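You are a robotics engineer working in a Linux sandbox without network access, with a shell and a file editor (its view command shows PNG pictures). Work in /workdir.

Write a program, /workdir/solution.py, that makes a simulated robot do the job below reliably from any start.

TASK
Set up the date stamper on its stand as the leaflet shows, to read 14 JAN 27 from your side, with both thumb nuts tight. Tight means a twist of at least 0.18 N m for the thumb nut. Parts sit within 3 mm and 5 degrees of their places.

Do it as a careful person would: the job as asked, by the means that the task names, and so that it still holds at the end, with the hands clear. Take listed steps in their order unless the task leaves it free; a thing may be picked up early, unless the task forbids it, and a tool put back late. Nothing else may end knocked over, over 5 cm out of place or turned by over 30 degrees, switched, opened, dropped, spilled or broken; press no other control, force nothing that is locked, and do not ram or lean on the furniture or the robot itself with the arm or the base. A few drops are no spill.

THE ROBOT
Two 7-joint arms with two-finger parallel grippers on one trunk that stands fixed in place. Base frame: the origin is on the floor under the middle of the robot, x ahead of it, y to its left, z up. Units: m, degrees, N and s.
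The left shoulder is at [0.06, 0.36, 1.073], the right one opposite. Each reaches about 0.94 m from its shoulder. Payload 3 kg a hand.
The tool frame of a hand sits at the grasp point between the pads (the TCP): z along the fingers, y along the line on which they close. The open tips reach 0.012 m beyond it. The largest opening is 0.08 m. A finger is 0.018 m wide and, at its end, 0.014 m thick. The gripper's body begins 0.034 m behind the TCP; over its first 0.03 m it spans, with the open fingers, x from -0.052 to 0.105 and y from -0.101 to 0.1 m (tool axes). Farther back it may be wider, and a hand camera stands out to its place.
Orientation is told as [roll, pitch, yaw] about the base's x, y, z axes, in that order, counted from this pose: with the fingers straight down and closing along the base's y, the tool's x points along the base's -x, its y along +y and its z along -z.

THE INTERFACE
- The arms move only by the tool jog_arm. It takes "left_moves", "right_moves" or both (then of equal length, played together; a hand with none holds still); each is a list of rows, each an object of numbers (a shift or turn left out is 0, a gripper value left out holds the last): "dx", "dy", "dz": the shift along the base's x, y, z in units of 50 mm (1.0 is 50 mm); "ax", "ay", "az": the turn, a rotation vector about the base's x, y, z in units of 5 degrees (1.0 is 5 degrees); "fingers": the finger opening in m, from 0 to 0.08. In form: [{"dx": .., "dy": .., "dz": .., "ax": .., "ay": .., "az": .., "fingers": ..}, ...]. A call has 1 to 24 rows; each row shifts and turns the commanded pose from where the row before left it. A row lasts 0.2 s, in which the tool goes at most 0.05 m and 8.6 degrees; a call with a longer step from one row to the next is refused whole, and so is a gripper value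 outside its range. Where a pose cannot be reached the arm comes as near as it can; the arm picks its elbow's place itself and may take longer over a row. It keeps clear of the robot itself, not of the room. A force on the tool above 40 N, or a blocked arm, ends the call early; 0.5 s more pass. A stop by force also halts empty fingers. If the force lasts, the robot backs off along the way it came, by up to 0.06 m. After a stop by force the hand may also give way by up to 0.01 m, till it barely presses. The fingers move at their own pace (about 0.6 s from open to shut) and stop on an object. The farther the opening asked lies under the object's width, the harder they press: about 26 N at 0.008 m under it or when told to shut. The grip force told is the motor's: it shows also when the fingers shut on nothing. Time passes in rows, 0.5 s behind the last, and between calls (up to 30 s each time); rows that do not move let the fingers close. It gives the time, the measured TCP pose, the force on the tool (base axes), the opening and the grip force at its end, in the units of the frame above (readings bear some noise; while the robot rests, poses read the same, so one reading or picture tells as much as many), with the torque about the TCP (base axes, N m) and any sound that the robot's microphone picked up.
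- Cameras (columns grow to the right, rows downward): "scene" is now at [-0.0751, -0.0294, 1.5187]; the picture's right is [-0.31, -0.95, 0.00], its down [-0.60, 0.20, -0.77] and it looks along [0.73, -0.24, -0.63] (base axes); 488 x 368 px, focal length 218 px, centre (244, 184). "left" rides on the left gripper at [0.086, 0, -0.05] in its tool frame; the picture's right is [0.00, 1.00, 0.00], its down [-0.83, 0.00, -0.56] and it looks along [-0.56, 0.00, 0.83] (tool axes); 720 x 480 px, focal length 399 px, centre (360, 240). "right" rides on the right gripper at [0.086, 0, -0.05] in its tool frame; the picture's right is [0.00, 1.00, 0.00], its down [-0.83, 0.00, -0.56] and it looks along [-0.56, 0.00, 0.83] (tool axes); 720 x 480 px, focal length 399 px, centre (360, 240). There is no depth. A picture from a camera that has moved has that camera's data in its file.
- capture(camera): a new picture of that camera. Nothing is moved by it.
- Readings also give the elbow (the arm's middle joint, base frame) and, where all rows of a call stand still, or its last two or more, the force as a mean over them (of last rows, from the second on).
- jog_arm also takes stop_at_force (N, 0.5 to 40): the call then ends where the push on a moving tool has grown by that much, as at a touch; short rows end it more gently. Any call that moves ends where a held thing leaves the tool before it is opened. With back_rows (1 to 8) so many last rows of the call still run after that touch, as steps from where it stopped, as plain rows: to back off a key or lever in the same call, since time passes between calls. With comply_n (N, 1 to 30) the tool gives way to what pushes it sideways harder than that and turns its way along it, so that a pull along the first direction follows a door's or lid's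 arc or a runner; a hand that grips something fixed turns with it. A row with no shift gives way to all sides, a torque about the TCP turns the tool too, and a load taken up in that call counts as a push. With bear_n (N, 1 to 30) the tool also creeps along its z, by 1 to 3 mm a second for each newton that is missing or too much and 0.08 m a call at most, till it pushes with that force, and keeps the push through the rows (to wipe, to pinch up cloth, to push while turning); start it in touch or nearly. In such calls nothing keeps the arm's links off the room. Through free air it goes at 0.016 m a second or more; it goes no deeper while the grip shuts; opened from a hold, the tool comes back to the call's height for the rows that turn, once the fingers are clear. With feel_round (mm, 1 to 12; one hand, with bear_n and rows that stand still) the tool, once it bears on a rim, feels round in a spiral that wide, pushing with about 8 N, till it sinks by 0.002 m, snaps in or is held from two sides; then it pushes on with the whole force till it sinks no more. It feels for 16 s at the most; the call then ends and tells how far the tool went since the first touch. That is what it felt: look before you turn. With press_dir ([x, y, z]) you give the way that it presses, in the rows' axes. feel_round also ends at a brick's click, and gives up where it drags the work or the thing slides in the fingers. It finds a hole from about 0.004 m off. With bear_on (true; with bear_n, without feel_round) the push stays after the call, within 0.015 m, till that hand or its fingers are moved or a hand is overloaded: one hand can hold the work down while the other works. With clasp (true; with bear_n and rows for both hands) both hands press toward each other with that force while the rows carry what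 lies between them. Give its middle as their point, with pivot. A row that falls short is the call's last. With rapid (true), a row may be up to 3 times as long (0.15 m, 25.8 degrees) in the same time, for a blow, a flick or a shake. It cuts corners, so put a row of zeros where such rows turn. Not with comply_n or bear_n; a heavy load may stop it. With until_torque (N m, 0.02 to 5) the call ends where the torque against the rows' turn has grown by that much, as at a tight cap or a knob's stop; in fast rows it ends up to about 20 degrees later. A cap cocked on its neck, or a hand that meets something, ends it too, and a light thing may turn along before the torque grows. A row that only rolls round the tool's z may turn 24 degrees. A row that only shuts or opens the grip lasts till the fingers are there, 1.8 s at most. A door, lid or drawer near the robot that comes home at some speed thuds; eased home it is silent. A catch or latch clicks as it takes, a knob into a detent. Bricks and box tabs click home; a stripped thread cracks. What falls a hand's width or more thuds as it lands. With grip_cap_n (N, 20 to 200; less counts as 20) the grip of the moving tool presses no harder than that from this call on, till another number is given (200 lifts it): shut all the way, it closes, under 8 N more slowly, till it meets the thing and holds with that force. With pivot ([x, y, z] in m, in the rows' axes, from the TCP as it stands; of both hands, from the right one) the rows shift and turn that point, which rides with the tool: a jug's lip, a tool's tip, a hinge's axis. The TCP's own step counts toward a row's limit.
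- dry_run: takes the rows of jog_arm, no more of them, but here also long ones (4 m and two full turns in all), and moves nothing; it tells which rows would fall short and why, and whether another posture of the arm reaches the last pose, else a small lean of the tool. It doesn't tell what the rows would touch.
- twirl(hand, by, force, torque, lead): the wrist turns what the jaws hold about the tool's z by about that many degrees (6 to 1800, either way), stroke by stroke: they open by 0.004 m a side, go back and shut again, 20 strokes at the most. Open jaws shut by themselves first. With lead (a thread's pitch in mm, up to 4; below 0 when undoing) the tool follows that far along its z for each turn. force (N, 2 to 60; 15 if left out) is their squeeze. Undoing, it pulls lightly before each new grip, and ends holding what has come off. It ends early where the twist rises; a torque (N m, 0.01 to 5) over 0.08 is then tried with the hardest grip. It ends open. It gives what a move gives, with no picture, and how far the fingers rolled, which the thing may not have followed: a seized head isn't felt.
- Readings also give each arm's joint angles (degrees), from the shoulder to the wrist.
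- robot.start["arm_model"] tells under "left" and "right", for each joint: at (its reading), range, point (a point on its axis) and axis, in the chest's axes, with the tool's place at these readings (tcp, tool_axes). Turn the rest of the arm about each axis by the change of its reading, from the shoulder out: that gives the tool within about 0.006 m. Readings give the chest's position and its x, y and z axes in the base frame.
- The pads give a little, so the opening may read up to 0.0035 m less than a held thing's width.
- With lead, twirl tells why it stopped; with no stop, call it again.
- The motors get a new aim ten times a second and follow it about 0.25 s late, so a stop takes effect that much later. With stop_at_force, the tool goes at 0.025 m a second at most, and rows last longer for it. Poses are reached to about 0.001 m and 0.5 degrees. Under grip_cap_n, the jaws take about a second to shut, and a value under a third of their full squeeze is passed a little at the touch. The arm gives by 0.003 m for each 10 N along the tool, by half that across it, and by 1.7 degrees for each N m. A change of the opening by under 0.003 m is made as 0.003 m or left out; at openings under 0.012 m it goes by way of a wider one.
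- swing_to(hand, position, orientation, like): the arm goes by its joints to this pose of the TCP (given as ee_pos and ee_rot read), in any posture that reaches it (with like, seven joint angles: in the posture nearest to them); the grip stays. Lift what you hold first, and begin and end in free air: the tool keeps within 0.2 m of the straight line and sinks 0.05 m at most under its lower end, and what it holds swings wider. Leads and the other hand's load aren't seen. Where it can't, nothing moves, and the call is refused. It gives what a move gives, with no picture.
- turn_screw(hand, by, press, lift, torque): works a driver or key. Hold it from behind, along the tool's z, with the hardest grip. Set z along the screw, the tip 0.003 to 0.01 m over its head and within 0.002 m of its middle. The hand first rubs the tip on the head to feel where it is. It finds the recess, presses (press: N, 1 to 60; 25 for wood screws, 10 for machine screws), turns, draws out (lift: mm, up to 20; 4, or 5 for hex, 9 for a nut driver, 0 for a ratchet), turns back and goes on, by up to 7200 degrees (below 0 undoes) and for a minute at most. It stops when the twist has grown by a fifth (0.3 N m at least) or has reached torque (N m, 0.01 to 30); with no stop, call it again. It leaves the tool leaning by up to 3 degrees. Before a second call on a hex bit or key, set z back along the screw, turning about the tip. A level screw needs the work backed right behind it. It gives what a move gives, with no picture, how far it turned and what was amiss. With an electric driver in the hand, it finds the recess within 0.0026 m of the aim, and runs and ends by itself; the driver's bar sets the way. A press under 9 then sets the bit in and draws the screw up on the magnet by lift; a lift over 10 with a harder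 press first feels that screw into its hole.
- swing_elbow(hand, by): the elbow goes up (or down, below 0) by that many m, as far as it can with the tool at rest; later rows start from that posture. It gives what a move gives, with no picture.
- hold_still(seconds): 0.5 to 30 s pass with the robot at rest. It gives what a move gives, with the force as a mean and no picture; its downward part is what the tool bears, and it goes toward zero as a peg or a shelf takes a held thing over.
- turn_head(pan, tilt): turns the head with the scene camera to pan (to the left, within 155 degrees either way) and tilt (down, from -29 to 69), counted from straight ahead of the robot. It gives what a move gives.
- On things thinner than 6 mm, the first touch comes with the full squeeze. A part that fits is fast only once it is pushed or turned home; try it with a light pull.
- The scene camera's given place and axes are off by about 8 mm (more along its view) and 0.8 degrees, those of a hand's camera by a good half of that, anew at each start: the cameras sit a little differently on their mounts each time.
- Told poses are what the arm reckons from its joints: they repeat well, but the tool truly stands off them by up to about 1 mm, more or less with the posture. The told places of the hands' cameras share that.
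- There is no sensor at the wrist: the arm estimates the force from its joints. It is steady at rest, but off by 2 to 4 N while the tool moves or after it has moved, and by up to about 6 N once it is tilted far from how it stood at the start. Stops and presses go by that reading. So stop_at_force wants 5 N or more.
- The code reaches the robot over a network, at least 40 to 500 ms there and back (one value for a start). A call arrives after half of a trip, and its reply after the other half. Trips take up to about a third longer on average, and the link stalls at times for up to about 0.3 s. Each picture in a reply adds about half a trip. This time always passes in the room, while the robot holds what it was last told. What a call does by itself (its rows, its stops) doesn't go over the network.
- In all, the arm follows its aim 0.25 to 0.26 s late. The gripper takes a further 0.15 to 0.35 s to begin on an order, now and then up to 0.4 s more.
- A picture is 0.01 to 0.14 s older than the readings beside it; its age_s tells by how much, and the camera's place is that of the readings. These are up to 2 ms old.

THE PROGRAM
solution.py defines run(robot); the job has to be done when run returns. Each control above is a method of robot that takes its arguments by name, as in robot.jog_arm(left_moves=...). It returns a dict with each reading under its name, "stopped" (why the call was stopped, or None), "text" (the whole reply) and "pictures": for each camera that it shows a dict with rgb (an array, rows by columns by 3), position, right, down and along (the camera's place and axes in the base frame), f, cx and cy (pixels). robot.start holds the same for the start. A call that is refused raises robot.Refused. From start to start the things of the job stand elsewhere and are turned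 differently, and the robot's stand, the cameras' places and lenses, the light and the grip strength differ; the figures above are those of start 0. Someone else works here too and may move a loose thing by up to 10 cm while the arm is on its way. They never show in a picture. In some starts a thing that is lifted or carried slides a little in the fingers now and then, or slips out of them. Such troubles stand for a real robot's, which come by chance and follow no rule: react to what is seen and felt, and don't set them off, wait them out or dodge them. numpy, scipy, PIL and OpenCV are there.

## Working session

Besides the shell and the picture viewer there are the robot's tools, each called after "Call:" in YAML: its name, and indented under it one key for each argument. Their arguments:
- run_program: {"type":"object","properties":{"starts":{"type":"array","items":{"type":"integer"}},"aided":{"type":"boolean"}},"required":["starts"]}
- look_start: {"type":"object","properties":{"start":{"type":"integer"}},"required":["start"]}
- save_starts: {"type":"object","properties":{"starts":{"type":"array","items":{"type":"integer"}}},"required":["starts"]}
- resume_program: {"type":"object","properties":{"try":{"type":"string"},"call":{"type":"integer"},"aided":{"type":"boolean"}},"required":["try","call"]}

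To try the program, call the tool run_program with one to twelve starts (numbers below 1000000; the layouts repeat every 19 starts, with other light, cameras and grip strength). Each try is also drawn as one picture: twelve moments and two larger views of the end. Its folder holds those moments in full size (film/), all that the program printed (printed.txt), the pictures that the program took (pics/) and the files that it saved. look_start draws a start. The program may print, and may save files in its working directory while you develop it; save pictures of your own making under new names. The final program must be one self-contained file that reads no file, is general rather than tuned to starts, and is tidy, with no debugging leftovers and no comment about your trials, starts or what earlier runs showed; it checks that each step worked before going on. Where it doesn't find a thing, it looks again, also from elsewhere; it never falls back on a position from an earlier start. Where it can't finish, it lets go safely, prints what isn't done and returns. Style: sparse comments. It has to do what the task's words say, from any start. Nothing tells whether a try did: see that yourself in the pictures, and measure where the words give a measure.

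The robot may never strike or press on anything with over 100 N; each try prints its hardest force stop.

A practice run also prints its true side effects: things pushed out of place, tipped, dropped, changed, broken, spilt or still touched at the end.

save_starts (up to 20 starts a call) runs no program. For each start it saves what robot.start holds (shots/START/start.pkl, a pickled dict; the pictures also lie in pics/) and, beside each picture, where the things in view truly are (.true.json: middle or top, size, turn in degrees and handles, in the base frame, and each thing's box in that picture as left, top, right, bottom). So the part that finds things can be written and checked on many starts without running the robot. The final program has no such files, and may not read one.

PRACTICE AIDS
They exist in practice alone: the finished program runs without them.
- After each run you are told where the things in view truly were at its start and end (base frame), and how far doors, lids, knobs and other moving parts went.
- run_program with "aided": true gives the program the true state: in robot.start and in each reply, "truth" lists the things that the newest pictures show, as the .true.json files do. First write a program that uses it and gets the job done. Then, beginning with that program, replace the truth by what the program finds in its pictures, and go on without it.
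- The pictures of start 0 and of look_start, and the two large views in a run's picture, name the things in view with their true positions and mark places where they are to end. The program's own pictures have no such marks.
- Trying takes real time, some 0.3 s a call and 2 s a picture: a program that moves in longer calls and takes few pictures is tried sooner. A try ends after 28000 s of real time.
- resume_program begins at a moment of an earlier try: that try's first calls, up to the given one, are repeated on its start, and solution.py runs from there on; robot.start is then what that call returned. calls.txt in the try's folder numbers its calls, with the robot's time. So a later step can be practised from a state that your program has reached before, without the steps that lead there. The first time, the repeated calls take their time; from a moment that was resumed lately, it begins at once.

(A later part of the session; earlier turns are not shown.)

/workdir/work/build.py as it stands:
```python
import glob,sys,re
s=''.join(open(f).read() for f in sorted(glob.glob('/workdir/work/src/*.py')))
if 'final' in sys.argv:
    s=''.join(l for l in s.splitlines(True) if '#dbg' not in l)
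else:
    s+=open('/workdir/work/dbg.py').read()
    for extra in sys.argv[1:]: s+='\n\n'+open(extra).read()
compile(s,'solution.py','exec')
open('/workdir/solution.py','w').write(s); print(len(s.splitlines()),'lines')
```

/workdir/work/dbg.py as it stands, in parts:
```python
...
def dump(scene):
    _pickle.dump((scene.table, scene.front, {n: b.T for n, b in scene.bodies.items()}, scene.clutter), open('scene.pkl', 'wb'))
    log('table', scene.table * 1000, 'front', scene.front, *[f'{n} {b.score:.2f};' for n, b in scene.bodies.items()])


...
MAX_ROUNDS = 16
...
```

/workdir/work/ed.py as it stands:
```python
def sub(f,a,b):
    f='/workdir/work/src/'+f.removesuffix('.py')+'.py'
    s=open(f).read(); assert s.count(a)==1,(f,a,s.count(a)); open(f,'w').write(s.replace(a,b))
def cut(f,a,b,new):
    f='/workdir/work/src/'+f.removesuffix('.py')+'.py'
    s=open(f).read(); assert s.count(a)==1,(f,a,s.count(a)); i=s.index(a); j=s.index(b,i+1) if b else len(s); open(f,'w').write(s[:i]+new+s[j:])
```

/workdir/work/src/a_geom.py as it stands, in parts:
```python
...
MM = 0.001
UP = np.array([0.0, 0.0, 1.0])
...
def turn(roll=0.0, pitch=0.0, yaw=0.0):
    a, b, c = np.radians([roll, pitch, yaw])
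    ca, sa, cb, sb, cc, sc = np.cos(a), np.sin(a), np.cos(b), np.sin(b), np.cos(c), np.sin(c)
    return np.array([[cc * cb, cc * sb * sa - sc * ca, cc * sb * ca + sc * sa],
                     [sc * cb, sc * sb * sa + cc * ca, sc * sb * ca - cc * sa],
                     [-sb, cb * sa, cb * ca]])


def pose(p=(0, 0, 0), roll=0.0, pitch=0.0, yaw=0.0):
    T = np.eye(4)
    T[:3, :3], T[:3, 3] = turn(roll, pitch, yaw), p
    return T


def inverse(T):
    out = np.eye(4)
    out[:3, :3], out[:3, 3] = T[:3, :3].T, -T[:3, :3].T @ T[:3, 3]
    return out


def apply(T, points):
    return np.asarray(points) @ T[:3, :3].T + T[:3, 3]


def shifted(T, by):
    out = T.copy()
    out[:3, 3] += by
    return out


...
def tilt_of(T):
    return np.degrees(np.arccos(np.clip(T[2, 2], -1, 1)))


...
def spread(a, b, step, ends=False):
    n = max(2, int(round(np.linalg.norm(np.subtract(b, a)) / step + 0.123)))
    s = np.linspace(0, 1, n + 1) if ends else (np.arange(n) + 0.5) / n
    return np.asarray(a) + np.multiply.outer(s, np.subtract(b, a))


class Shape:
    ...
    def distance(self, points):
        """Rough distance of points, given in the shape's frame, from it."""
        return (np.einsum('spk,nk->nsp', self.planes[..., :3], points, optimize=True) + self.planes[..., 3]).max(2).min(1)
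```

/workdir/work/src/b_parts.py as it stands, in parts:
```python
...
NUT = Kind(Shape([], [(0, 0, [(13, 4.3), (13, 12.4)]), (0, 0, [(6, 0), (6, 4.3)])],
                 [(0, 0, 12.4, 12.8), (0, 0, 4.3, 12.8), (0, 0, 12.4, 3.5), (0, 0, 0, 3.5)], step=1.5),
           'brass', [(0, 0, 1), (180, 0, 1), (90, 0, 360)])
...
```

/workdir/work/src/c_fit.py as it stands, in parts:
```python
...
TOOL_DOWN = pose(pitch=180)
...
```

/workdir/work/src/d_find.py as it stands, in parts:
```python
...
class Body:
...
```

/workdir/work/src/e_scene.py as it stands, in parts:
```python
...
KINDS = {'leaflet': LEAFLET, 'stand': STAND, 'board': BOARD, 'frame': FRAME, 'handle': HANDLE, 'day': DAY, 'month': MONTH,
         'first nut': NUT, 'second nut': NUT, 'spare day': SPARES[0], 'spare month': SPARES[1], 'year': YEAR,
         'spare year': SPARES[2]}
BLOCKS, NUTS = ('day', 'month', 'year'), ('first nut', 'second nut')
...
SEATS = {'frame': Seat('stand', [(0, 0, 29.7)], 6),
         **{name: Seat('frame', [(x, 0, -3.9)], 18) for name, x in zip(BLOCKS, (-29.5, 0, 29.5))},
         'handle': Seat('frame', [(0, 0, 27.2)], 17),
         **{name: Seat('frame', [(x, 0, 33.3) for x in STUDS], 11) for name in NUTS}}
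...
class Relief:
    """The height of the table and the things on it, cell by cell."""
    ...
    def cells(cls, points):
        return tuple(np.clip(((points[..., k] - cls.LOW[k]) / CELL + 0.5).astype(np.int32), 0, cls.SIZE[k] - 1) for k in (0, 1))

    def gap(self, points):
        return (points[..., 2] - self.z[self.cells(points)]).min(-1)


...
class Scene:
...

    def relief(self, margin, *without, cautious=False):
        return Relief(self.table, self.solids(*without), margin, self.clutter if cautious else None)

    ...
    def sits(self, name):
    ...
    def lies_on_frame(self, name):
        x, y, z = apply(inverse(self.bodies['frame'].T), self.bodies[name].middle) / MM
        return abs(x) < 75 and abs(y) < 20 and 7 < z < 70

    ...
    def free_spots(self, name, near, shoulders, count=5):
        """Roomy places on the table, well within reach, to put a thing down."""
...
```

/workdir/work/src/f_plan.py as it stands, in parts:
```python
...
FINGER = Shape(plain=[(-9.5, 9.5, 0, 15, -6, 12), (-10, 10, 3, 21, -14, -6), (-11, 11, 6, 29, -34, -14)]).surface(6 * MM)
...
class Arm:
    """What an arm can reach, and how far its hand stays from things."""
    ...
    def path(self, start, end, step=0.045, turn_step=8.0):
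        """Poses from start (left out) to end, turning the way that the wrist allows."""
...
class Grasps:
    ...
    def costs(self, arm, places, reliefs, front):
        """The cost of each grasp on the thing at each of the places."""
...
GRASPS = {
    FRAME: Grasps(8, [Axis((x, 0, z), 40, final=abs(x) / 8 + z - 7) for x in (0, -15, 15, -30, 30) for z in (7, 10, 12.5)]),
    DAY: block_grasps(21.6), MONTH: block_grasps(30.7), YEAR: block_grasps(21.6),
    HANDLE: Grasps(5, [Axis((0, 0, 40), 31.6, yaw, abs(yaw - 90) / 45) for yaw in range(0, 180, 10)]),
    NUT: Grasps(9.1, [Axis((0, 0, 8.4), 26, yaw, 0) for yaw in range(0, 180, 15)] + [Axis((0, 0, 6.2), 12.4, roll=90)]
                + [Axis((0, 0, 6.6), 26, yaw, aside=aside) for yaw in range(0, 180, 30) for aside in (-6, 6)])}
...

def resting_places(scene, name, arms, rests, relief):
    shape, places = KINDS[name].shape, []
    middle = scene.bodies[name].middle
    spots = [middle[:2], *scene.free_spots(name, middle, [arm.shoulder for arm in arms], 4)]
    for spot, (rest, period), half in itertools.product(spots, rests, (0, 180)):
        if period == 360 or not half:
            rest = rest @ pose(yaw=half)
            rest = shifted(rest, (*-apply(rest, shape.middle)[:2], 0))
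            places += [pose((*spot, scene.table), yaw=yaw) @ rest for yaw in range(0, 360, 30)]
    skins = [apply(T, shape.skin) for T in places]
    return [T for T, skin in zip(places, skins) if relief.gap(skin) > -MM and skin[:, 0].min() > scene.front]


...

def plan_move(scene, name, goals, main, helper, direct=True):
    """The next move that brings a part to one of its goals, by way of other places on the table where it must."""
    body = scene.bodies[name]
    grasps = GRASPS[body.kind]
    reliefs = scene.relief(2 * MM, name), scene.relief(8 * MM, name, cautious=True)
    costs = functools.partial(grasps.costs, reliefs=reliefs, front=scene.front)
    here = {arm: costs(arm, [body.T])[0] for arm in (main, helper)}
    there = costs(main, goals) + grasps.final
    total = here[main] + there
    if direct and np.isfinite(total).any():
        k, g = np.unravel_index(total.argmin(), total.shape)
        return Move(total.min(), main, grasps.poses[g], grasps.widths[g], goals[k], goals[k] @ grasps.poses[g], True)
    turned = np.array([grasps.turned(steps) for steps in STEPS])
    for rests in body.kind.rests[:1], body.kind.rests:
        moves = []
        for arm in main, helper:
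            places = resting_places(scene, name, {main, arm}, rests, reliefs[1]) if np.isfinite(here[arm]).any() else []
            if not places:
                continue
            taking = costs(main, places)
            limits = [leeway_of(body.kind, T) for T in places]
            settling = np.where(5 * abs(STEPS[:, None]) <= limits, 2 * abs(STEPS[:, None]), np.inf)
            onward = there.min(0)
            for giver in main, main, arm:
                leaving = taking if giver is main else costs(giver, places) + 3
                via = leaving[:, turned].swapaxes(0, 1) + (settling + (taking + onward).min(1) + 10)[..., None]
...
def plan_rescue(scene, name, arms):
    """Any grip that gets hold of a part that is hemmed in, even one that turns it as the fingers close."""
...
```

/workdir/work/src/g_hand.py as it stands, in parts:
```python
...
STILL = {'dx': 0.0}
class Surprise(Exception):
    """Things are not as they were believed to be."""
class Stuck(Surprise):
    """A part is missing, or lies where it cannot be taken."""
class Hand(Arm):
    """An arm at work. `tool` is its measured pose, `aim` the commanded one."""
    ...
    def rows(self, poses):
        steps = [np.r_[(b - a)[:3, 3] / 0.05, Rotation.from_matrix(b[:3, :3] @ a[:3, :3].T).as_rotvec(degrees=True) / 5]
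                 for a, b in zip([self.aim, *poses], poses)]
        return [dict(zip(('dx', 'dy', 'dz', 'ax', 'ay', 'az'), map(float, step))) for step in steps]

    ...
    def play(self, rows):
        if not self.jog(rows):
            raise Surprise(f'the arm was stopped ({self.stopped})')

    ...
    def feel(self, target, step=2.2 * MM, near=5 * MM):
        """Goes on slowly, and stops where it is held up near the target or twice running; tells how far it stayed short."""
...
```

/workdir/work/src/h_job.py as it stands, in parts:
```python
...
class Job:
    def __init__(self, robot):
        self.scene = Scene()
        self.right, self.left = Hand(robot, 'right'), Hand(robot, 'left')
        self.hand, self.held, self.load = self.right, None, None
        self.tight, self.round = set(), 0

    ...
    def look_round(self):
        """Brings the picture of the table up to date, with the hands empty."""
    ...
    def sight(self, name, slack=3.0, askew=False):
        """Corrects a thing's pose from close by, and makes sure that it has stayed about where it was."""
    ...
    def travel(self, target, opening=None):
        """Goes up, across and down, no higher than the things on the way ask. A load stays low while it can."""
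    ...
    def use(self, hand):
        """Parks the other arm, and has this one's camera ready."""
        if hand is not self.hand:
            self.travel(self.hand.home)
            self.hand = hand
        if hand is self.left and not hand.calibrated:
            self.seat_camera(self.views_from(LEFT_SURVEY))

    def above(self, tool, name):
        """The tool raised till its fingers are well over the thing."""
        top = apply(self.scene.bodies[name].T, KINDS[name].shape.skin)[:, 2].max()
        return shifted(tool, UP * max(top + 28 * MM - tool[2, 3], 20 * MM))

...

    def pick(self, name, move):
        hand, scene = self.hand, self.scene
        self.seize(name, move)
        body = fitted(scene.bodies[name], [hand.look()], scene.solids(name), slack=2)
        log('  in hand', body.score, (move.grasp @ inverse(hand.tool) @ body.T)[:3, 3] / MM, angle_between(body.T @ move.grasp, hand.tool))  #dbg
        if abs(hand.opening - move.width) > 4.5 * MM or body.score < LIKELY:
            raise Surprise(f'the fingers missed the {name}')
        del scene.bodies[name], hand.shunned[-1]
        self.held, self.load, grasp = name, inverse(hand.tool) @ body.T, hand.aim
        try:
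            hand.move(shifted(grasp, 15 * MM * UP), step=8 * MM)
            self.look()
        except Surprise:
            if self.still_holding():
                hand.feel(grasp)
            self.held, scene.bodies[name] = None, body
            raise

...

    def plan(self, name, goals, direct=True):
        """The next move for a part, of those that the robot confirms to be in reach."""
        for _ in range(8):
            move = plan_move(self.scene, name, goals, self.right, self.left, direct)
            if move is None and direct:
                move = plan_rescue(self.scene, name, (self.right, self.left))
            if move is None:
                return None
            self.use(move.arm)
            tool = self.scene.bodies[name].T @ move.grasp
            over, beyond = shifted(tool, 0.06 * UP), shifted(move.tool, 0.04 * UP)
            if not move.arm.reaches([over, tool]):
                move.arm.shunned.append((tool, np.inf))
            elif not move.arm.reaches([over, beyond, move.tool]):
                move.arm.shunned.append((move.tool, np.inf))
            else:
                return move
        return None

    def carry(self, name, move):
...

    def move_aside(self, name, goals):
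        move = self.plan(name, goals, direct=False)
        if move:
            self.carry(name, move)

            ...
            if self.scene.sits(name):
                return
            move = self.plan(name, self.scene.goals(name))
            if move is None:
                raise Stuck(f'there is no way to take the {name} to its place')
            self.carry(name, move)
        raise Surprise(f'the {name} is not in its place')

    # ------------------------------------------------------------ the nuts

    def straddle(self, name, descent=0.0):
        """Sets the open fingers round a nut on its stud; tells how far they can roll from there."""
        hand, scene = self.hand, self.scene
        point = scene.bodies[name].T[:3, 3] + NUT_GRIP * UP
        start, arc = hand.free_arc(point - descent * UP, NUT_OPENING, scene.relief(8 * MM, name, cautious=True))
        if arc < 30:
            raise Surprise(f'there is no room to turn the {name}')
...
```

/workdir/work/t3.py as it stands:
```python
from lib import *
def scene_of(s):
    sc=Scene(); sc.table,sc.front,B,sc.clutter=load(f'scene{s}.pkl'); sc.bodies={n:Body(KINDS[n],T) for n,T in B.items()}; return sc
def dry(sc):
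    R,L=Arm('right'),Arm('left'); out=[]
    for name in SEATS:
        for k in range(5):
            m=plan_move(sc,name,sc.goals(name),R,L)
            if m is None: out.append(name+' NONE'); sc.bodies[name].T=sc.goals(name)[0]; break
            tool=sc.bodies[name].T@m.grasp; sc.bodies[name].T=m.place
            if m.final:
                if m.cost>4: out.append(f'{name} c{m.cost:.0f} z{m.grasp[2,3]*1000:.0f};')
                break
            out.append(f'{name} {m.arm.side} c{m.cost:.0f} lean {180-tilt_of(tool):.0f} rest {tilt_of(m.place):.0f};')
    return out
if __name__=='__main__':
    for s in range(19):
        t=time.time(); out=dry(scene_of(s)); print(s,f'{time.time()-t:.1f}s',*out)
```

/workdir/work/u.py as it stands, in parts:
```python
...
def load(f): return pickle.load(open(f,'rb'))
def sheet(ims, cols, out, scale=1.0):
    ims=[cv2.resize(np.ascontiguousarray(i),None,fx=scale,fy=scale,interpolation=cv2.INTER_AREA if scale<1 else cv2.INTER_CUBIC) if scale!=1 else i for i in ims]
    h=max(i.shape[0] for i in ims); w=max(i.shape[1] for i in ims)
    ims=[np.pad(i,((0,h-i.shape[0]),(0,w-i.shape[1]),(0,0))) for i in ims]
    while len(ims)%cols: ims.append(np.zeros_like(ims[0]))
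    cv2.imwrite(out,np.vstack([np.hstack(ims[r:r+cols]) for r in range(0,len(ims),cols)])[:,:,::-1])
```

View /workdir/runs/043_start90/film.png

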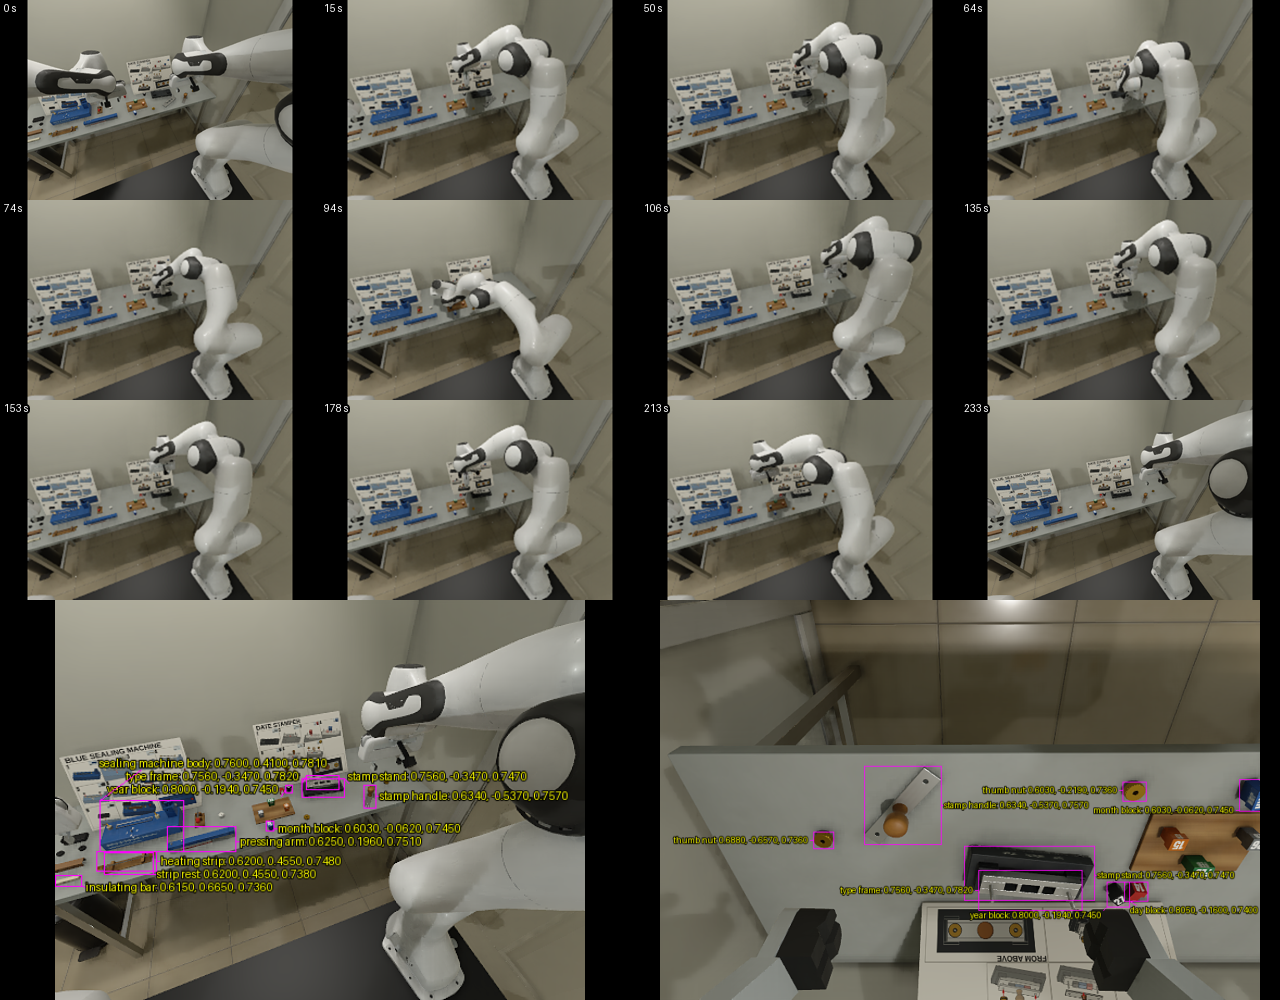

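```bash
cd /workdir/work; python3 - <<'E'
from ed import *
sub('e_scene','''    def relief(self, margin,''','''    def without(self, *names):
        scene = copy.copy(self)
        scene.bodies = {name: body for name, body in self.bodies.items() if name not in names}
        return scene

    def relief(self, margin,''')
sub('f_plan','''def resting_places(scene, name, arms, rests, relief):
    shape, places = KINDS[name].shape, []
    middle = scene.bodies[name].middle
    spots = [middle[:2], *scene.free_spots(name, middle, [arm.shoulder for arm in arms], 4)]
''','''def resting_places(scene, name, arms, rests, relief, elsewhere):
    shape, places = KINDS[name].shape, []
    middle = scene.bodies[name].middle
    spots = [middle[:2], *scene.free_spots(name, middle, [arm.shoulder for arm in arms], 4)]
    spots = [spot for spot in spots if not elsewhere or np.linalg.norm(spot - middle[:2]) > 0.06]
''')
sub('f_plan','''def plan_move(scene, name, goals, main, helper, direct=True):
    """The next move that brings a part to one of its goals, by way of other places on the table where it must."""''','''def plan_move(scene, name, goals, main, helper):
    """The next move that brings a part to a goal, by way of other places where it must. With no goals, any roomy place will do."""''')
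sub('f_plan','''    there = costs(main, goals) + grasps.final
    total = here[main] + there
    if direct and np.isfinite(total).any():''','''    there = costs(main, goals) + grasps.final if goals else grasps.final[None]
    total = here[main] + there
    if goals and np.isfinite(total).any():''')
sub('f_plan','''            places = resting_places(scene, name, {main, arm}, rests, reliefs[1]) if np.isfinite(here[arm]).any() else []
            if not places:''','''            places = np.isfinite(here[arm]).any() and resting_places(scene, name, {main, arm}, rests, reliefs[1], not goals)
            if not places:''')
sub('h_job','''    def plan(self, name, goals, direct=True):
        """The next move for a part, of those that the robot confirms to be in reach."""
        for _ in range(8):
            move = plan_move(self.scene, name, goals, self.right, self.left, direct)
            if move is None and direct:
                move = plan_rescue(self.scene, name, (self.right, self.left))
            if move is None:''','''    def plan(self, name, goals):
        """The next move for a part, of those that the robot confirms to be in reach."""
        for _ in range(8):
            move = plan_move(self.scene, name, goals, *self.arms) or plan_rescue(self.scene, name, self.arms)
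            if move is None:''')
sub('h_job','''        self.right, self.left = Hand(robot, 'right'), Hand(robot, 'left')
''','''        self.arms = self.right, self.left = Hand(robot, 'right'), Hand(robot, 'left')
''')
cut('h_job','    def move_aside(self','    # ------------------------------------------------------------ the nuts','''    def move_aside(self, name):
        move = self.plan(name, [])
        if move:
            self.carry(name, move)
        return move is not None

    def uncover(self):
        """Takes the handle off a block that does not sit, and the blocks too off a frame that does not."""
        scene = self.scene
        if not all(map(scene.sits, BLOCKS)) and not any(map(scene.lies_on_frame, NUTS)):
            for name in ['handle'] if scene.sits('frame') else ['handle', *BLOCKS]:
                if scene.lies_on_frame(name):
                    self.move_aside(name)

    def prepare(self):
        """Moves those parts to a roomier place that the growing stamper would hem in."""
        for name in SEATS:
            future = self.scene.without()
            for earlier in itertools.takewhile(lambda part: part != name, SEATS):
                if not future.sits(earlier):
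                    future.bodies[earlier] = Body(KINDS[earlier], future.goals(earlier)[0])
            if not self.scene.sits(name) and plan_move(future, name, future.goals(name), *self.arms) is None:
                self.move_aside(name)

    def fit(self, name):
        for _ in range(8):
            if self.scene.sits(name):
                return
            move = self.plan(name, self.scene.goals(name))
            if move:
                self.carry(name, move)
            elif not any(map(self.move_aside, in_the_way(self.scene, name, self.arms))):
                raise Stuck(f'there is no way to take the {name} to its place')
        raise Surprise(f'the {name} is not in its place')

''')
open('src/f_plan.py','a').write('''

def in_the_way(scene, name, arms):
    """The loose parts that keep the hand from a part, the nearest first."""
    middle, goals = scene.bodies[name].middle, scene.goals(name)
    gaps = {other: KINDS[other].shape.distance(apply(inverse(scene.bodies[other].T), [middle]))[0]
            for other in SEATS if other != name and not scene.sits(other)}
    near = sorted((other for other in gaps if gaps[other] < 0.13), key=gaps.get)
    for count in range(1, len(near) + 1):
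        cleared = scene.without(*near[:count])
        if plan_move(cleared, name, goals, *arms) or plan_rescue(cleared, name, arms):
            return near[:count]
    return []
''')
E
cat > t20.py <<'E'
from t3 import *
import pickle
def log(*a): pass
seed=int(sys.argv[1]); rng=np.random.default_rng(seed); arms=Arm('right'),Arm('left'); fails=[]; t0=time.time(); cnt=collections.Counter()
while time.time()-t0<float(sys.argv[2]):
    s=rng.integers(19); sc=scene_of(s); name=list(SEATS)[rng.integers(7)]
    for e in itertools.takewhile(lambda p:p!=name,SEATS): sc.bodies[e]=Body(KINDS[e],sc.goals(e)[0])
    kind=KINDS[name]; a=sc.bodies[name].middle[:2]; b=sc.goals(name)[0][:2,3]
    for _ in range(60):
        p=a+(b-a)*rng.random()+rng.normal(0,0.025,2)
        rest=kind.rests[0 if kind.long and rng.random()<0.8 else rng.integers(len(kind.rests))][0]
        if kind is NUT and rng.random()<0.7: rest=kind.rests[rng.integers(2)][0]
        rest=rest@pose(yaw=180*rng.integers(2)); rest=shifted(rest,(*-apply(rest,kind.shape.middle)[:2],0))
        bx,by,_=apply(inverse(sc.bodies['board'].T),(*p,0.73))
        z=sc.table+(0.008 if abs(bx)<0.08 and abs(by)<0.053 else 0)
        T=pose((*p,z),yaw=rng.uniform(0,360))@rest
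        if sc.relief(0,name).gap(apply(T,kind.shape.cloud))>-0.001 and p[0]>sc.front+0.01: break
    else: continue
    sc.bodies[name]=Body(kind,T)
    if plan_move(sc,name,sc.goals(name),*arms): r='move'
    elif plan_rescue(sc,name,arms): r='rescue'
    else:
        w=in_the_way(sc,name,arms)
        r='way' if any(plan_move(sc,o,[],*arms) or plan_rescue(sc,o,arms) for o in w) else 'NONE'
        print(s,name,r,w,(sc.bodies[name].middle/MM).round(),round(tilt_of(T)),flush=True)
        fails.append((s,name,r,{n:b.T for n,b in sc.bodies.items()}))
    cnt[r]+=1
print(cnt); pickle.dump(fails,open(f'fails{seed}.pkl','wb'))
E
python3 build.py; (OMP_NUM_THREADS=1 OPENBLAS_NUM_THREADS=1 python3 t20.py 1 400 > a.txt 2>&1 &); OMP_NUM_THREADS=1 OPENBLAS_NUM_THREADS=1 python3 t20.py 2 400 > b.txt 2>&1; sleep 15; cat a.txt b.txt
```

```text
1788 lines
2 month NONE [] [ 782. -179.  746.] 180
14 day NONE [] [ 802. -229.  740.] 81
11 second nut NONE [] [ 770. -457.  735.] 0
8 second nut NONE [] [ 799. -483.  736.] 0
18 first nut NONE [] [ 766. -409.  736.] 0
6 first nut NONE [] [ 690. -406.  735.] 180
9 year NONE [] [849. -59. 739.] 81
Counter({'move': 158, 'rescue': 25, 'NONE': 7})
10 second nut NONE [] [ 809. -408.  736.] 0
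2 year NONE [] [ 781. -171.  741.] 83
9 first nut NONE [] [ 762. -401.  736.] 180
4 month NONE [] [ 783. -205.  745.] 0
18 month NONE [] [852. -69. 740.] 81
4 year NONE [] [ 805. -264.  745.] 0
16 first nut NONE [] [ 736. -463.  735.] 180
9 day NONE [] [ 772. -183.  745.] 180
Counter({'move': 126, 'rescue': 23, 'NONE': 8})
```

```bash
cd /workdir/work; cat > t21.py <<'E'
from t3 import *
import pickle
F=[f for k in sys.argv[1:] for f in pickle.load(open(f'fails{k}.pkl','rb')) if f[2]=='NONE']
ims=[]
for s,name,r,B in F[:20]:
    sc=scene_of(s); sc.bodies={n:Body(KINDS[n],T) for n,T in B.items()}
    z=sc.relief(0,name).z-sc.table; m=sc.bodies[name].middle
    im=cv2.applyColorMap(np.clip(np.sqrt(np.maximum(z,0)/0.2)*255,0,255).astype(np.uint8),cv2.COLORMAP_BONE)[...,::-1].copy()
    im[Relief.cells(apply(sc.bodies[name].T,KINDS[name].shape.cloud))]=(255,0,0)
    i,j=Relief.cells(m); c=im[i-65:i+65,j-65:j+65][::-1,::-1]; c=cv2.resize(c,(300,300),interpolation=cv2.INTER_NEAREST)
    cv2.putText(c,f'{len(ims)} {name} {m[0]:.2f} {m[1]:.2f}',(5,290),0,0.55,(255,255,0),1); ims.append(c)
sheet(ims,4,'v0.png',1)
E
python3 t21.py 1 2
```

```text
(no output)
```

View /workdir/work/v0.png

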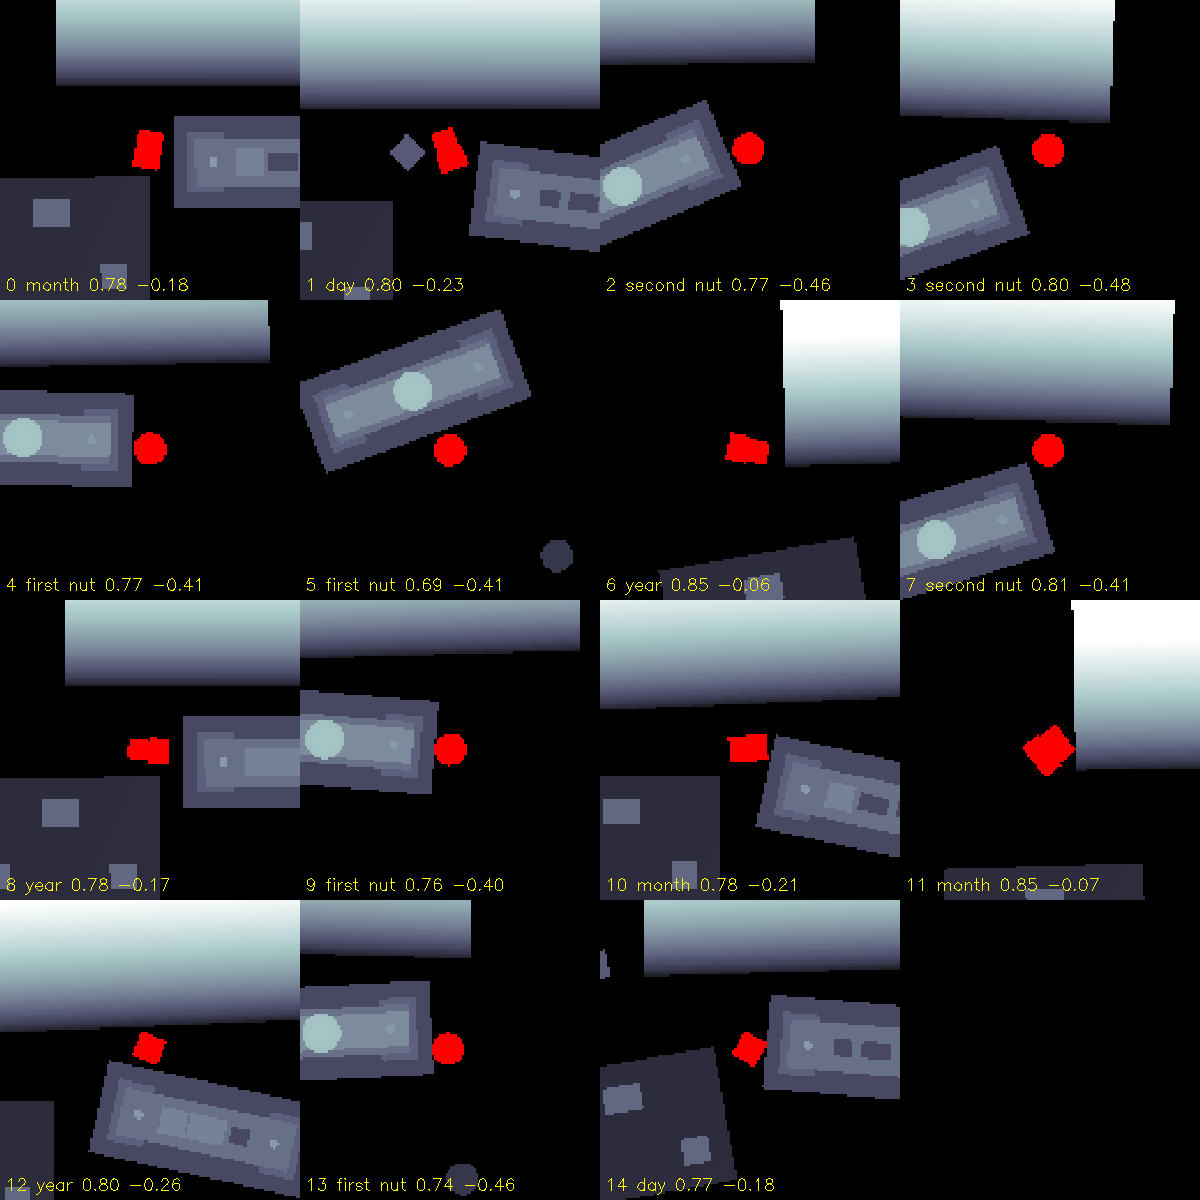

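```bash
cd /workdir/work; cat drop.py; cat >> src/f_plan.py <<'E'


def plan_drag(scene, name, arms):
    """How to slide a part into the open under the shut fingertips: the arm, its first pose and the shift."""
    body = scene.bodies[name]
    cloud, floor = apply(body.T, body.kind.shape.cloud), scene.relief(0, name)
    reliefs = scene.relief(3 * MM, name), scene.relief(8 * MM, name, cautious=True)
    shifts = [turn(yaw=yaw) @ (length, 0, 0) for yaw in range(0, 360, 10) for length in (0.03, 0.05, 0.07)]
    shifts = [shift for shift in shifts if floor.gap(cloud + spread(0.1 * shift, shift, 4 * MM, True)[:, None]).min() > -2 * MM]
    if not shifts:
        return None
    costs = GRASPS[body.kind].costs(arms[0], [shifted(body.T, shift) for shift in shifts], reliefs, scene.front)
    top = cloud[np.linalg.norm(cloud - body.middle - (cloud - body.middle) * UP, axis=1) < 6 * MM, 2].max()
    tools = np.array([pose(yaw=way) @ pose(pitch=lean, yaw=yaw - way) @ TOOL_DOWN
                      for lean in (0, 15, 30, 45) for way in range(0, 360, 30 if lean else 360) for yaw in range(0, 360, 15)])
    for tool in tools:
        tips = apply(tool, np.r_[FINGER, FINGER * (1, -1, 1)])
        tool[:3, 3] = (*body.middle[:2], top) - tips[tips[:, 2] < tips[:, 2].min() + MM].mean(0)
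    merits = np.exp(-costs / 5).sum(1)
    for shift in [shifts[k] for k in np.argsort(-merits)[:12] if merits[k] > 0]:
        for arm in arms:
            strain = 10 * (1 + tools[:, 2, 2])
            for part in 0, 1, 0.33, 0.67:
                usable = np.isfinite(strain)
                moved = pose(part * shift) @ tools[usable]
                strain[usable] += np.where(arm.gaps(moved, 0, reliefs[:1])[0] > 3 * MM, arm.strain(moved) / 4, np.inf)
            if np.isfinite(strain).any():
                return arm, tools[strain.argmin()], shift
    return None
E
cat > t22.py <<'E'
from t3 import *
import pickle
F=[f for k in sys.argv[1:] for f in pickle.load(open(f'fails{k}.pkl','rb')) if f[2]=='NONE']
arms=Arm('right'),Arm('left')
for k,(s,name,r,B) in enumerate(F):
    sc=scene_of(s); sc.bodies={n:Body(KINDS[n],T) for n,T in B.items()}
    t=time.time(); p=plan_drag(sc,name,arms); t=time.time()-t
    if p is None: print(k,name,'none',t); continue
    arm,tool,shift=p; sc.bodies[name].T=shifted(sc.bodies[name].T,shift)
    print(k,s,name,arm.side,'z',tool[:3,2],'y',tool[:3,1],shift/MM,f'{t:.1f}s', 'move' if plan_move(sc,name,sc.goals(name),*arms) else 'rescue' if plan_rescue(sc,name,arms) else 'NONE')
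E
python3 t22.py 1 2
```

```text
STRESS = {-0.0794: 41, -0.0761: 51, -0.0778: 38, -0.075: 39, -0.0789: 44, -0.0826: 45}


def before(job):
    global MAX_ROUNDS
    hand = job.right
    p = hand.robot.start['pictures']['scene']['position']
    if not any(abs(p[0] - x) < 6e-5 for x in STRESS) or min(abs(p[1] - y) for y in (-0.0289, -0.0213, -0.0344, -0.0136, -0.0264)) > 6e-5:
        return
    Job.tighten = lambda self, name: None
    Job.run_down = lambda self, name: None
    MAX_ROUNDS = 7
    rng = np.random.default_rng(int(abs(p[0]) * 1e6))
    job.left.move(job.left.home)
    job.look_round()
    names = [str(n) for n in rng.choice(['day', 'month', 'year', 'first nut', 'second nut', 'handle', 'frame'], 4, replace=False)]
    for name in sorted(names, key=lambda n: n == 'frame'):
        try:
            move = job.plan(name, job.scene.goals(name))
            if move is None or move.arm is not hand:
                continue
            job.pick(name, move)
            for _ in range(200):
                t = pose((rng.uniform(0.65, 0.78), rng.uniform(-0.6, -0.05), 0.83), yaw=rng.uniform(-90, 90)) @ pose(pitch=-rng.uniform(0, 45)) @ TOOL_DOWN
                r = job.scene.relief(8 * MM, cautious=True)
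                if np.isfinite(hand.strain(t[None])[0]) and 0.012 < hand.gaps(t[None], 0.08, [r], job.load_points())[0, 0] and hand.reaches([t]):
                    break
            job.travel(t)
            log('DROP', name, t[:3, 3], t[:3, 2])
            hand.grip(0.08)
            job.held = None
            job.withdraw()
        except (Surprise, KeyError) as s:
            log('drop test', s)
            job.look_round()
0 2 month right z [ 0.  0. -1.] y [0. 1. 0.] [ 0. 70.  0.] 0.3s move
1 day none 0.14572691917419434
2 second nut none 2.2413687705993652
3 8 second nut right z [ 0.5   0.5  -0.71] y [ 0.71 -0.71  0.  ] [-65.78 -23.94   0.  ] 1.3s move
4 first nut none 2.4323129653930664
5 6 first nut right z [ 0.5   0.5  -0.71] y [ 0.71 -0.71  0.  ] [-65.78 -23.94   0.  ] 2.2s move
6 9 year right z [ 0.5  -0.   -0.87] y [-0. -1.  0.] [-53.62  45.     0.  ] 0.2s move
7 second nut none 1.6520051956176758
8 2 year right z [ 0.  0. -1.] y [-0.5   0.87  0.  ] [ 0. 50.  0.] 0.2s move
9 first nut none 2.275977611541748
10 4 month right z [ 0.  0. -1.] y [0. 1. 0.] [-12.16  68.94   0.  ] 0.2s move
11 month none 0.33976078033447266
12 4 year right z [ 0.  0. -1.] y [0. 1. 0.] [-12.16 -68.94   0.  ] 0.2s move
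13 first nut none 2.326796770095825
14 9 day right z [ 0.  0. -1.] y [0. 1. 0.] [15.   25.98  0.  ] 0.2s move
```

```bash
cd /workdir/work; cat > t23.py <<'E'
from t3 import *
import pickle
F=[f for k in (1,2) for f in pickle.load(open(f'fails{k}.pkl','rb')) if f[2]=='NONE']
arms=Arm('right'),Arm('left'); arm=arms[0]
for k in (1,2,4,7,9,11,13):
    s,name,r,B=F[k]
    scene=scene_of(s); scene.bodies={n:Body(KINDS[n],T) for n,T in B.items()}
    body=scene.bodies[name]; cloud=apply(body.T,body.kind.shape.cloud); top=cloud[:,2].max()
    tools = np.array([pose(yaw=way) @ pose(pitch=lean, yaw=yaw - way) @ TOOL_DOWN
                      for lean in (0, 12, 24, 36, 48) for way in range(0, 360, 20 if lean else 360) for yaw in range(0, 360, 15)])
    for tool in tools:
        tips = apply(tool, np.r_[FINGER, FINGER * (1, -1, 1)])
        tool[:3, 3] = (*body.middle[:2], top) - tips[tips[:, 2] < tips[:, 2].min() + MM].mean(0)
    ok=np.isfinite(arm.strain(tools))
    g=arm.gaps(tools,0,[scene.relief(m*MM,name) for m in (2,3)])
    floor=scene.relief(0,name)
    free=[yaw for yaw in range(0,360,10) if floor.gap(cloud+spread(0.003*turn(yaw=yaw)[:,0],0.03*turn(yaw=yaw)[:,0],4*MM,True)[:,None]).min()>-2*MM]
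    print(k,name,ok.sum(),((g>3*MM)&ok).sum(1),(g>3*MM).sum(1),free)
E
python3 t23.py
```

```text
1 day 1047 [92 74] [110  74] [160, 170, 180, 190]
2 second nut 1208 [18  0] [18  0] [0, 10, 20, 30, 200, 210, 220, 230, 240, 250, 260, 270, 280, 290, 300, 310, 320, 330, 340, 350]
4 first nut 1317 [0 0] [0 0] [0, 180, 190, 200, 210, 220, 230, 240, 250, 260, 270, 280, 290, 300, 310, 320, 330, 340, 350]
7 second nut 1065 [0 0] [0 0] [70, 80, 190, 200, 210, 220, 230, 240, 250, 260, 270, 280, 290]
9 first nut 1299 [0 0] [0 0] [180, 190, 200, 210, 220, 230, 240, 250, 260, 270, 280, 290, 300, 310, 320, 330, 340, 350]
11 month 288 [72 36] [216 144] [10, 20, 30, 40, 50, 60, 70, 80, 90, 100, 110, 120, 130, 140, 150, 160, 170, 180]
13 first nut 1353 [18  0] [18  0] [0, 190, 200, 210, 220, 230, 240, 250, 260, 270, 280, 290, 300, 310, 320, 330, 340, 350]
```

```bash
cd /workdir/work; python3 - <<'E'
from ed import *
cut('f_plan','def plan_drag(',None,'''def fingertip_poses(points):
    """Poses of the shut hand, upright and leaning, that bring its lowest edge onto one of the points."""
    tools = []
    for lean in 0, 12, 24, 36, 48:
        for way, yaw in itertools.product(range(0, 360, 30) if lean else [0], range(0, 360, 15)):
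            tool = pose(yaw=way) @ pose(pitch=lean, yaw=yaw) @ TOOL_DOWN
            tips = apply(tool, np.r_[FINGER, FINGER * (1, -1, 1)])
            tools.append(shifted(tool, -tips[tips[:, 2] < tips[:, 2].min() + MM].mean(0)))
    return np.array([pose(point) @ tools for point in points])


def plan_drag(scene, name, arms):
    """How to slide a part into the open under the fingertips: the arm, its first pose and the shift."""
    body = scene.bodies[name]
    cloud, floor = apply(body.T, body.kind.shape.cloud), scene.relief(0, name)
    reliefs = scene.relief(2 * MM, name), scene.relief(8 * MM, name, cautious=True)
    shifts = [turn(yaw=yaw) @ (length, 0, 0) for yaw in range(0, 360, 10) for length in (0.015, 0.03, 0.05)]
    shifts = [shift for shift in shifts if floor.gap(cloud + spread(0.1 * shift, shift, 4 * MM, True)[:, None]).min() > -2 * MM]
    if not shifts:
        return None
    merits = np.exp(-GRASPS[body.kind].costs(arms[0], [shifted(body.T, shift) for shift in shifts], reliefs, scene.front) / 5).sum(1)
    top = np.r_[body.middle[:2], cloud[np.linalg.norm((cloud - body.middle)[:, :2], axis=1) < 6 * MM, 2].max()]
    points = [top] + [top + turn(yaw=yaw) @ (6 * MM, 0, 0) for yaw in range(0, 360, 60)]
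    tools = fingertip_poses(points)
    efforts = (10 * (1 + tools[..., 2, 2]) + np.linalg.norm(points - top, axis=1)[:, None] / 0.003).ravel()
    tools = tools.reshape(-1, 4, 4)

    def costs(arm, tools):
        cost = arm.strain(tools)
        usable = np.isfinite(cost)
        cost[usable] += np.where(arm.gaps(tools[usable], 0, reliefs[:1])[0] > 3 * MM, 0, np.inf)
        return cost

    for arm in arms:
        first = efforts + costs(arm, tools)
        best = np.argsort(first)[:300]
        for k in np.argsort(-merits)[:20]:
            total = first[best] + np.max([costs(arm, pose(part * shifts[k]) @ tools[best]) for part in (0.25, 0.5, 0.75, 1)], 0)
            if merits[k] > 0 and np.isfinite(total).any():
                return arm, tools[best[total.argmin()]], shifts[k]
    return None
''')
sub('h_job','''    def pick(self, name, move):''','''    def drag(self, name, arm, tool, shift):
        """Slides a part along the table under the shut fingertips; it has to be found anew."""
        self.use(arm)
        hand, body = self.hand, self.scene.bodies[name]
        hand.shunned.append((tool, 4))
        self.travel(self.above(tool, name), 0.03)
        self.sight(name)
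        tool = shifted(tool, self.scene.bodies[name].middle - body.middle)
        hand.move(shifted(tool, 8 * MM * UP), 0.0, 8 * MM)
        hand.feel(shifted(tool, -5 * MM * UP), MM)
        log('  touch', (hand.tool - tool)[:3, 3] / MM, hand.force)  #dbg
        hand.move(shifted(hand.tool, -MM * UP))
        log('  press', (hand.tool - tool)[:3, 3] / MM, hand.force)  #dbg
        hand.play(hand.rows(hand.path(hand.aim, shifted(hand.aim, shift), 3 * MM)) + [STILL] * 2)
        log('  dragged', (hand.tool - tool)[:3, 3] / MM, hand.force)  #dbg
        del self.scene.bodies[name]
        raise Surprise(f'the {name} was hemmed in')

    def pick(self, name, move):''')
E
python3 t22.py 1 2; cat > exp4.py <<'E'
def before(job):
    global MAX_ROUNDS
    job.work = lambda: None
    job.look_round()
    for name in 'first nut', 'day', 'month', 'second nut', 'day', 'year', 'month':
        b = job.scene.bodies[name]
        p = plan_drag(job.scene, name, [job.right])
        if p is None:
            print(name, 'no plan'); continue
        arm, tool, shift = p
        if name in ('second nut', 'year'):
            top = apply(b.T, b.kind.shape.cloud)[:, 2].max()
            T = fingertip_poses([np.r_[b.middle[:2], top]])[0]
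            ok = [t for t in T if 20 < 180 - tilt_of(t) < 28 and abs(t[2, 1]) > 0.3 and np.isfinite(arm.strain(t[None])[0]) and arm.strain(t[None])[0] < 1
                  and arm.gaps(np.array([t, shifted(t, shift)]), 0, [job.scene.relief(4 * MM, name)]).min() > 0.004]
            tool = ok[len(ok) // 2]
        try:
            job.drag(name, arm, tool, shift)
        except Surprise as s:
            log(s)
        job.look_round()
        a = job.scene.bodies[name]
        print(name, 'lean', round(180 - tilt_of(tool)), 'tilt', round(tilt_of(b.T)), round(tilt_of(a.T)), 'asked', (shift / MM).round(), 'went', ((a.middle - b.middle) / MM).round())
E
python3 build.py exp4.py
```

```text
0 2 month right z [ 0.  0. -1.] y [0. 1. 0.] [-5.21 29.54  0.  ] 0.5s move
1 day none 0.9011902809143066
2 11 second nut right z [-0.  0. -1.] y [-0.71 -0.71  0.  ] [-25.  -43.3   0. ] 2.1s move
3 8 second nut right z [ 0.53  0.53 -0.67] y [ 0.71 -0.71  0.  ] [-43.3 -25.    0. ] 2.0s move
4 18 first nut right z [ 0.  0. -1.] y [-0.71  0.71  0.  ] [-25.  -43.3   0. ] 2.2s move
5 6 first nut right z [ 0.72 -0.19 -0.67] y [-0.26 -0.97  0.  ] [-46.98 -17.1    0.  ] 2.6s move
6 year none 0.7970089912414551
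7 10 second nut right z [ 0.  0. -1.] y [0. 1. 0.] [ -8.68 -49.24   0.  ] 1.7s move
8 2 year right z [ 0.  0. -1.] y [-0.5   0.87  0.  ] [ 0. 50.  0.] 0.4s move
9 9 first nut right z [ 0.  0. -1.] y [-0.87  0.5   0.  ] [-17.1  -46.98   0.  ] 2.0s move
10 4 month right z [ 0.  0. -1.] y [0. 1. 0.] [-49.24   8.68   0.  ] 0.5s move
11 18 month right z [ 0.59 -0.   -0.81] y [-0. -1.  0.] [-49.24  -8.68   0.  ] 0.2s move
12 4 year right z [ 0.  0. -1.] y [0. 1. 0.] [ -8.68 -49.24   0.  ] 0.3s move
13 16 first nut right z [ 0.  0. -1.] y [-1.  0.  0.] [-17.1  -46.98   0.  ] 2.1s move
14 9 day right z [ 0.  0. -1.] y [0. 1. 0.] [15.   25.98  0.  ] 0.4s move
1874 lines
```

Call:
resume_program:
  try: "043_start92"
  call: 1

```text
start 92: the program crashed; ended at 175 s after 93 calls; force stops 0; side effects: none; picture: runs/044_start92/film.png
truly, at the start (base frame, m): stamp stand middle [0.751, -0.354, 0.747], turned -87.0 degrees; type frame middle [0.64, -0.333, 0.752], turned 114.0 degrees; month block middle [0.713, 0.037, 0.753], turned 99.0 degrees; day block middle [0.747, -0.159, 0.745], turned 179.0 degrees; year block middle [0.69, -0.176, 0.745], turned -54.0 degrees; stamp handle middle [0.913, -0.577, 0.757], turned -118.0 degrees; thumb nut middle [0.625, -0.476, 0.736], turned -84.0 degrees; thumb nut middle [0.708, -0.523, 0.736], turned -63.0 degrees; year block middle [0.665, 0.003, 0.753], turned -82.0 degrees; pressing arm middle [0.625, 0.196, 0.751], turned -90.0 degrees; day block middle [0.681, -0.106, 0.753], turned -82.0 degrees; month block middle [0.727, -0.043, 0.753], turned -82.0 degrees; type board middle [0.7, -0.047, 0.734], turned -82.0 degrees; timer knob middle [0.74, 0.12, 0.738], turned -55.0 degrees; hinge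 pin middle [0.749, 0.21, 0.755], turned -90.0 degrees; pin rest middle [0.749, 0.21, 0.743], turned -90.0 degrees
truly, at the end (base frame, m): stamp stand middle [0.751, -0.354, 0.747], turned -87.0 degrees; type frame middle [0.64, -0.333, 0.752], turned 114.0 degrees; month block middle [0.72, 0.025, 0.753], turned 99.0 degrees; day block middle [0.739, -0.208, 0.745], turned 179.0 degrees; year block middle [0.69, -0.176, 0.745], turned -54.0 degrees; stamp handle middle [0.913, -0.577, 0.757], turned -118.0 degrees; thumb nut middle [0.625, -0.476, 0.736], turned -84.0 degrees; thumb nut middle [0.717, -0.57, 0.736], turned -63.0 degrees; leaflet middle [0.918, -0.275, 0.863], turned -92.0 degrees; day block middle [0.681, -0.106, 0.753], turned -82.0 degrees; heating strip middle [0.62, 0.455, 0.748], turned -90.0 degrees; strip rest middle [0.62, 0.455, 0.738], turned -90.0 degrees; month block middle [0.728, -0.043, 0.753], turned -82.0 degrees; type board middle [0.7, -0.047, 0.734], turned -82.0 degrees; insulating bar middle [0.615, 0.665, 0.736], turned -90.0 degrees; pressing arm middle [0.625, 0.196, 0.751], turned -90.0 degrees
first nut lean 0 tilt 0 0 asked [  9. -49.   0.] went [  8. -47.   0.]
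day lean 0 tilt 0 0 asked [ -9. -49.   0.] went [ -8. -49.  -0.]
month lean 0 tilt 1 0 asked [  8. -13.   0.] went [  7. -13.   0.]
Traceback (most recent call last):
  File "solution.py", line 1790, in run
    before(job)  #dbg
    ~~~~~~^^^^^
  File "solution.py", line 1867, in before
    tool = ok[len(ok) // 2]
           ~~^^^^^^^^^^^^^^
IndexError: list index out of range
```

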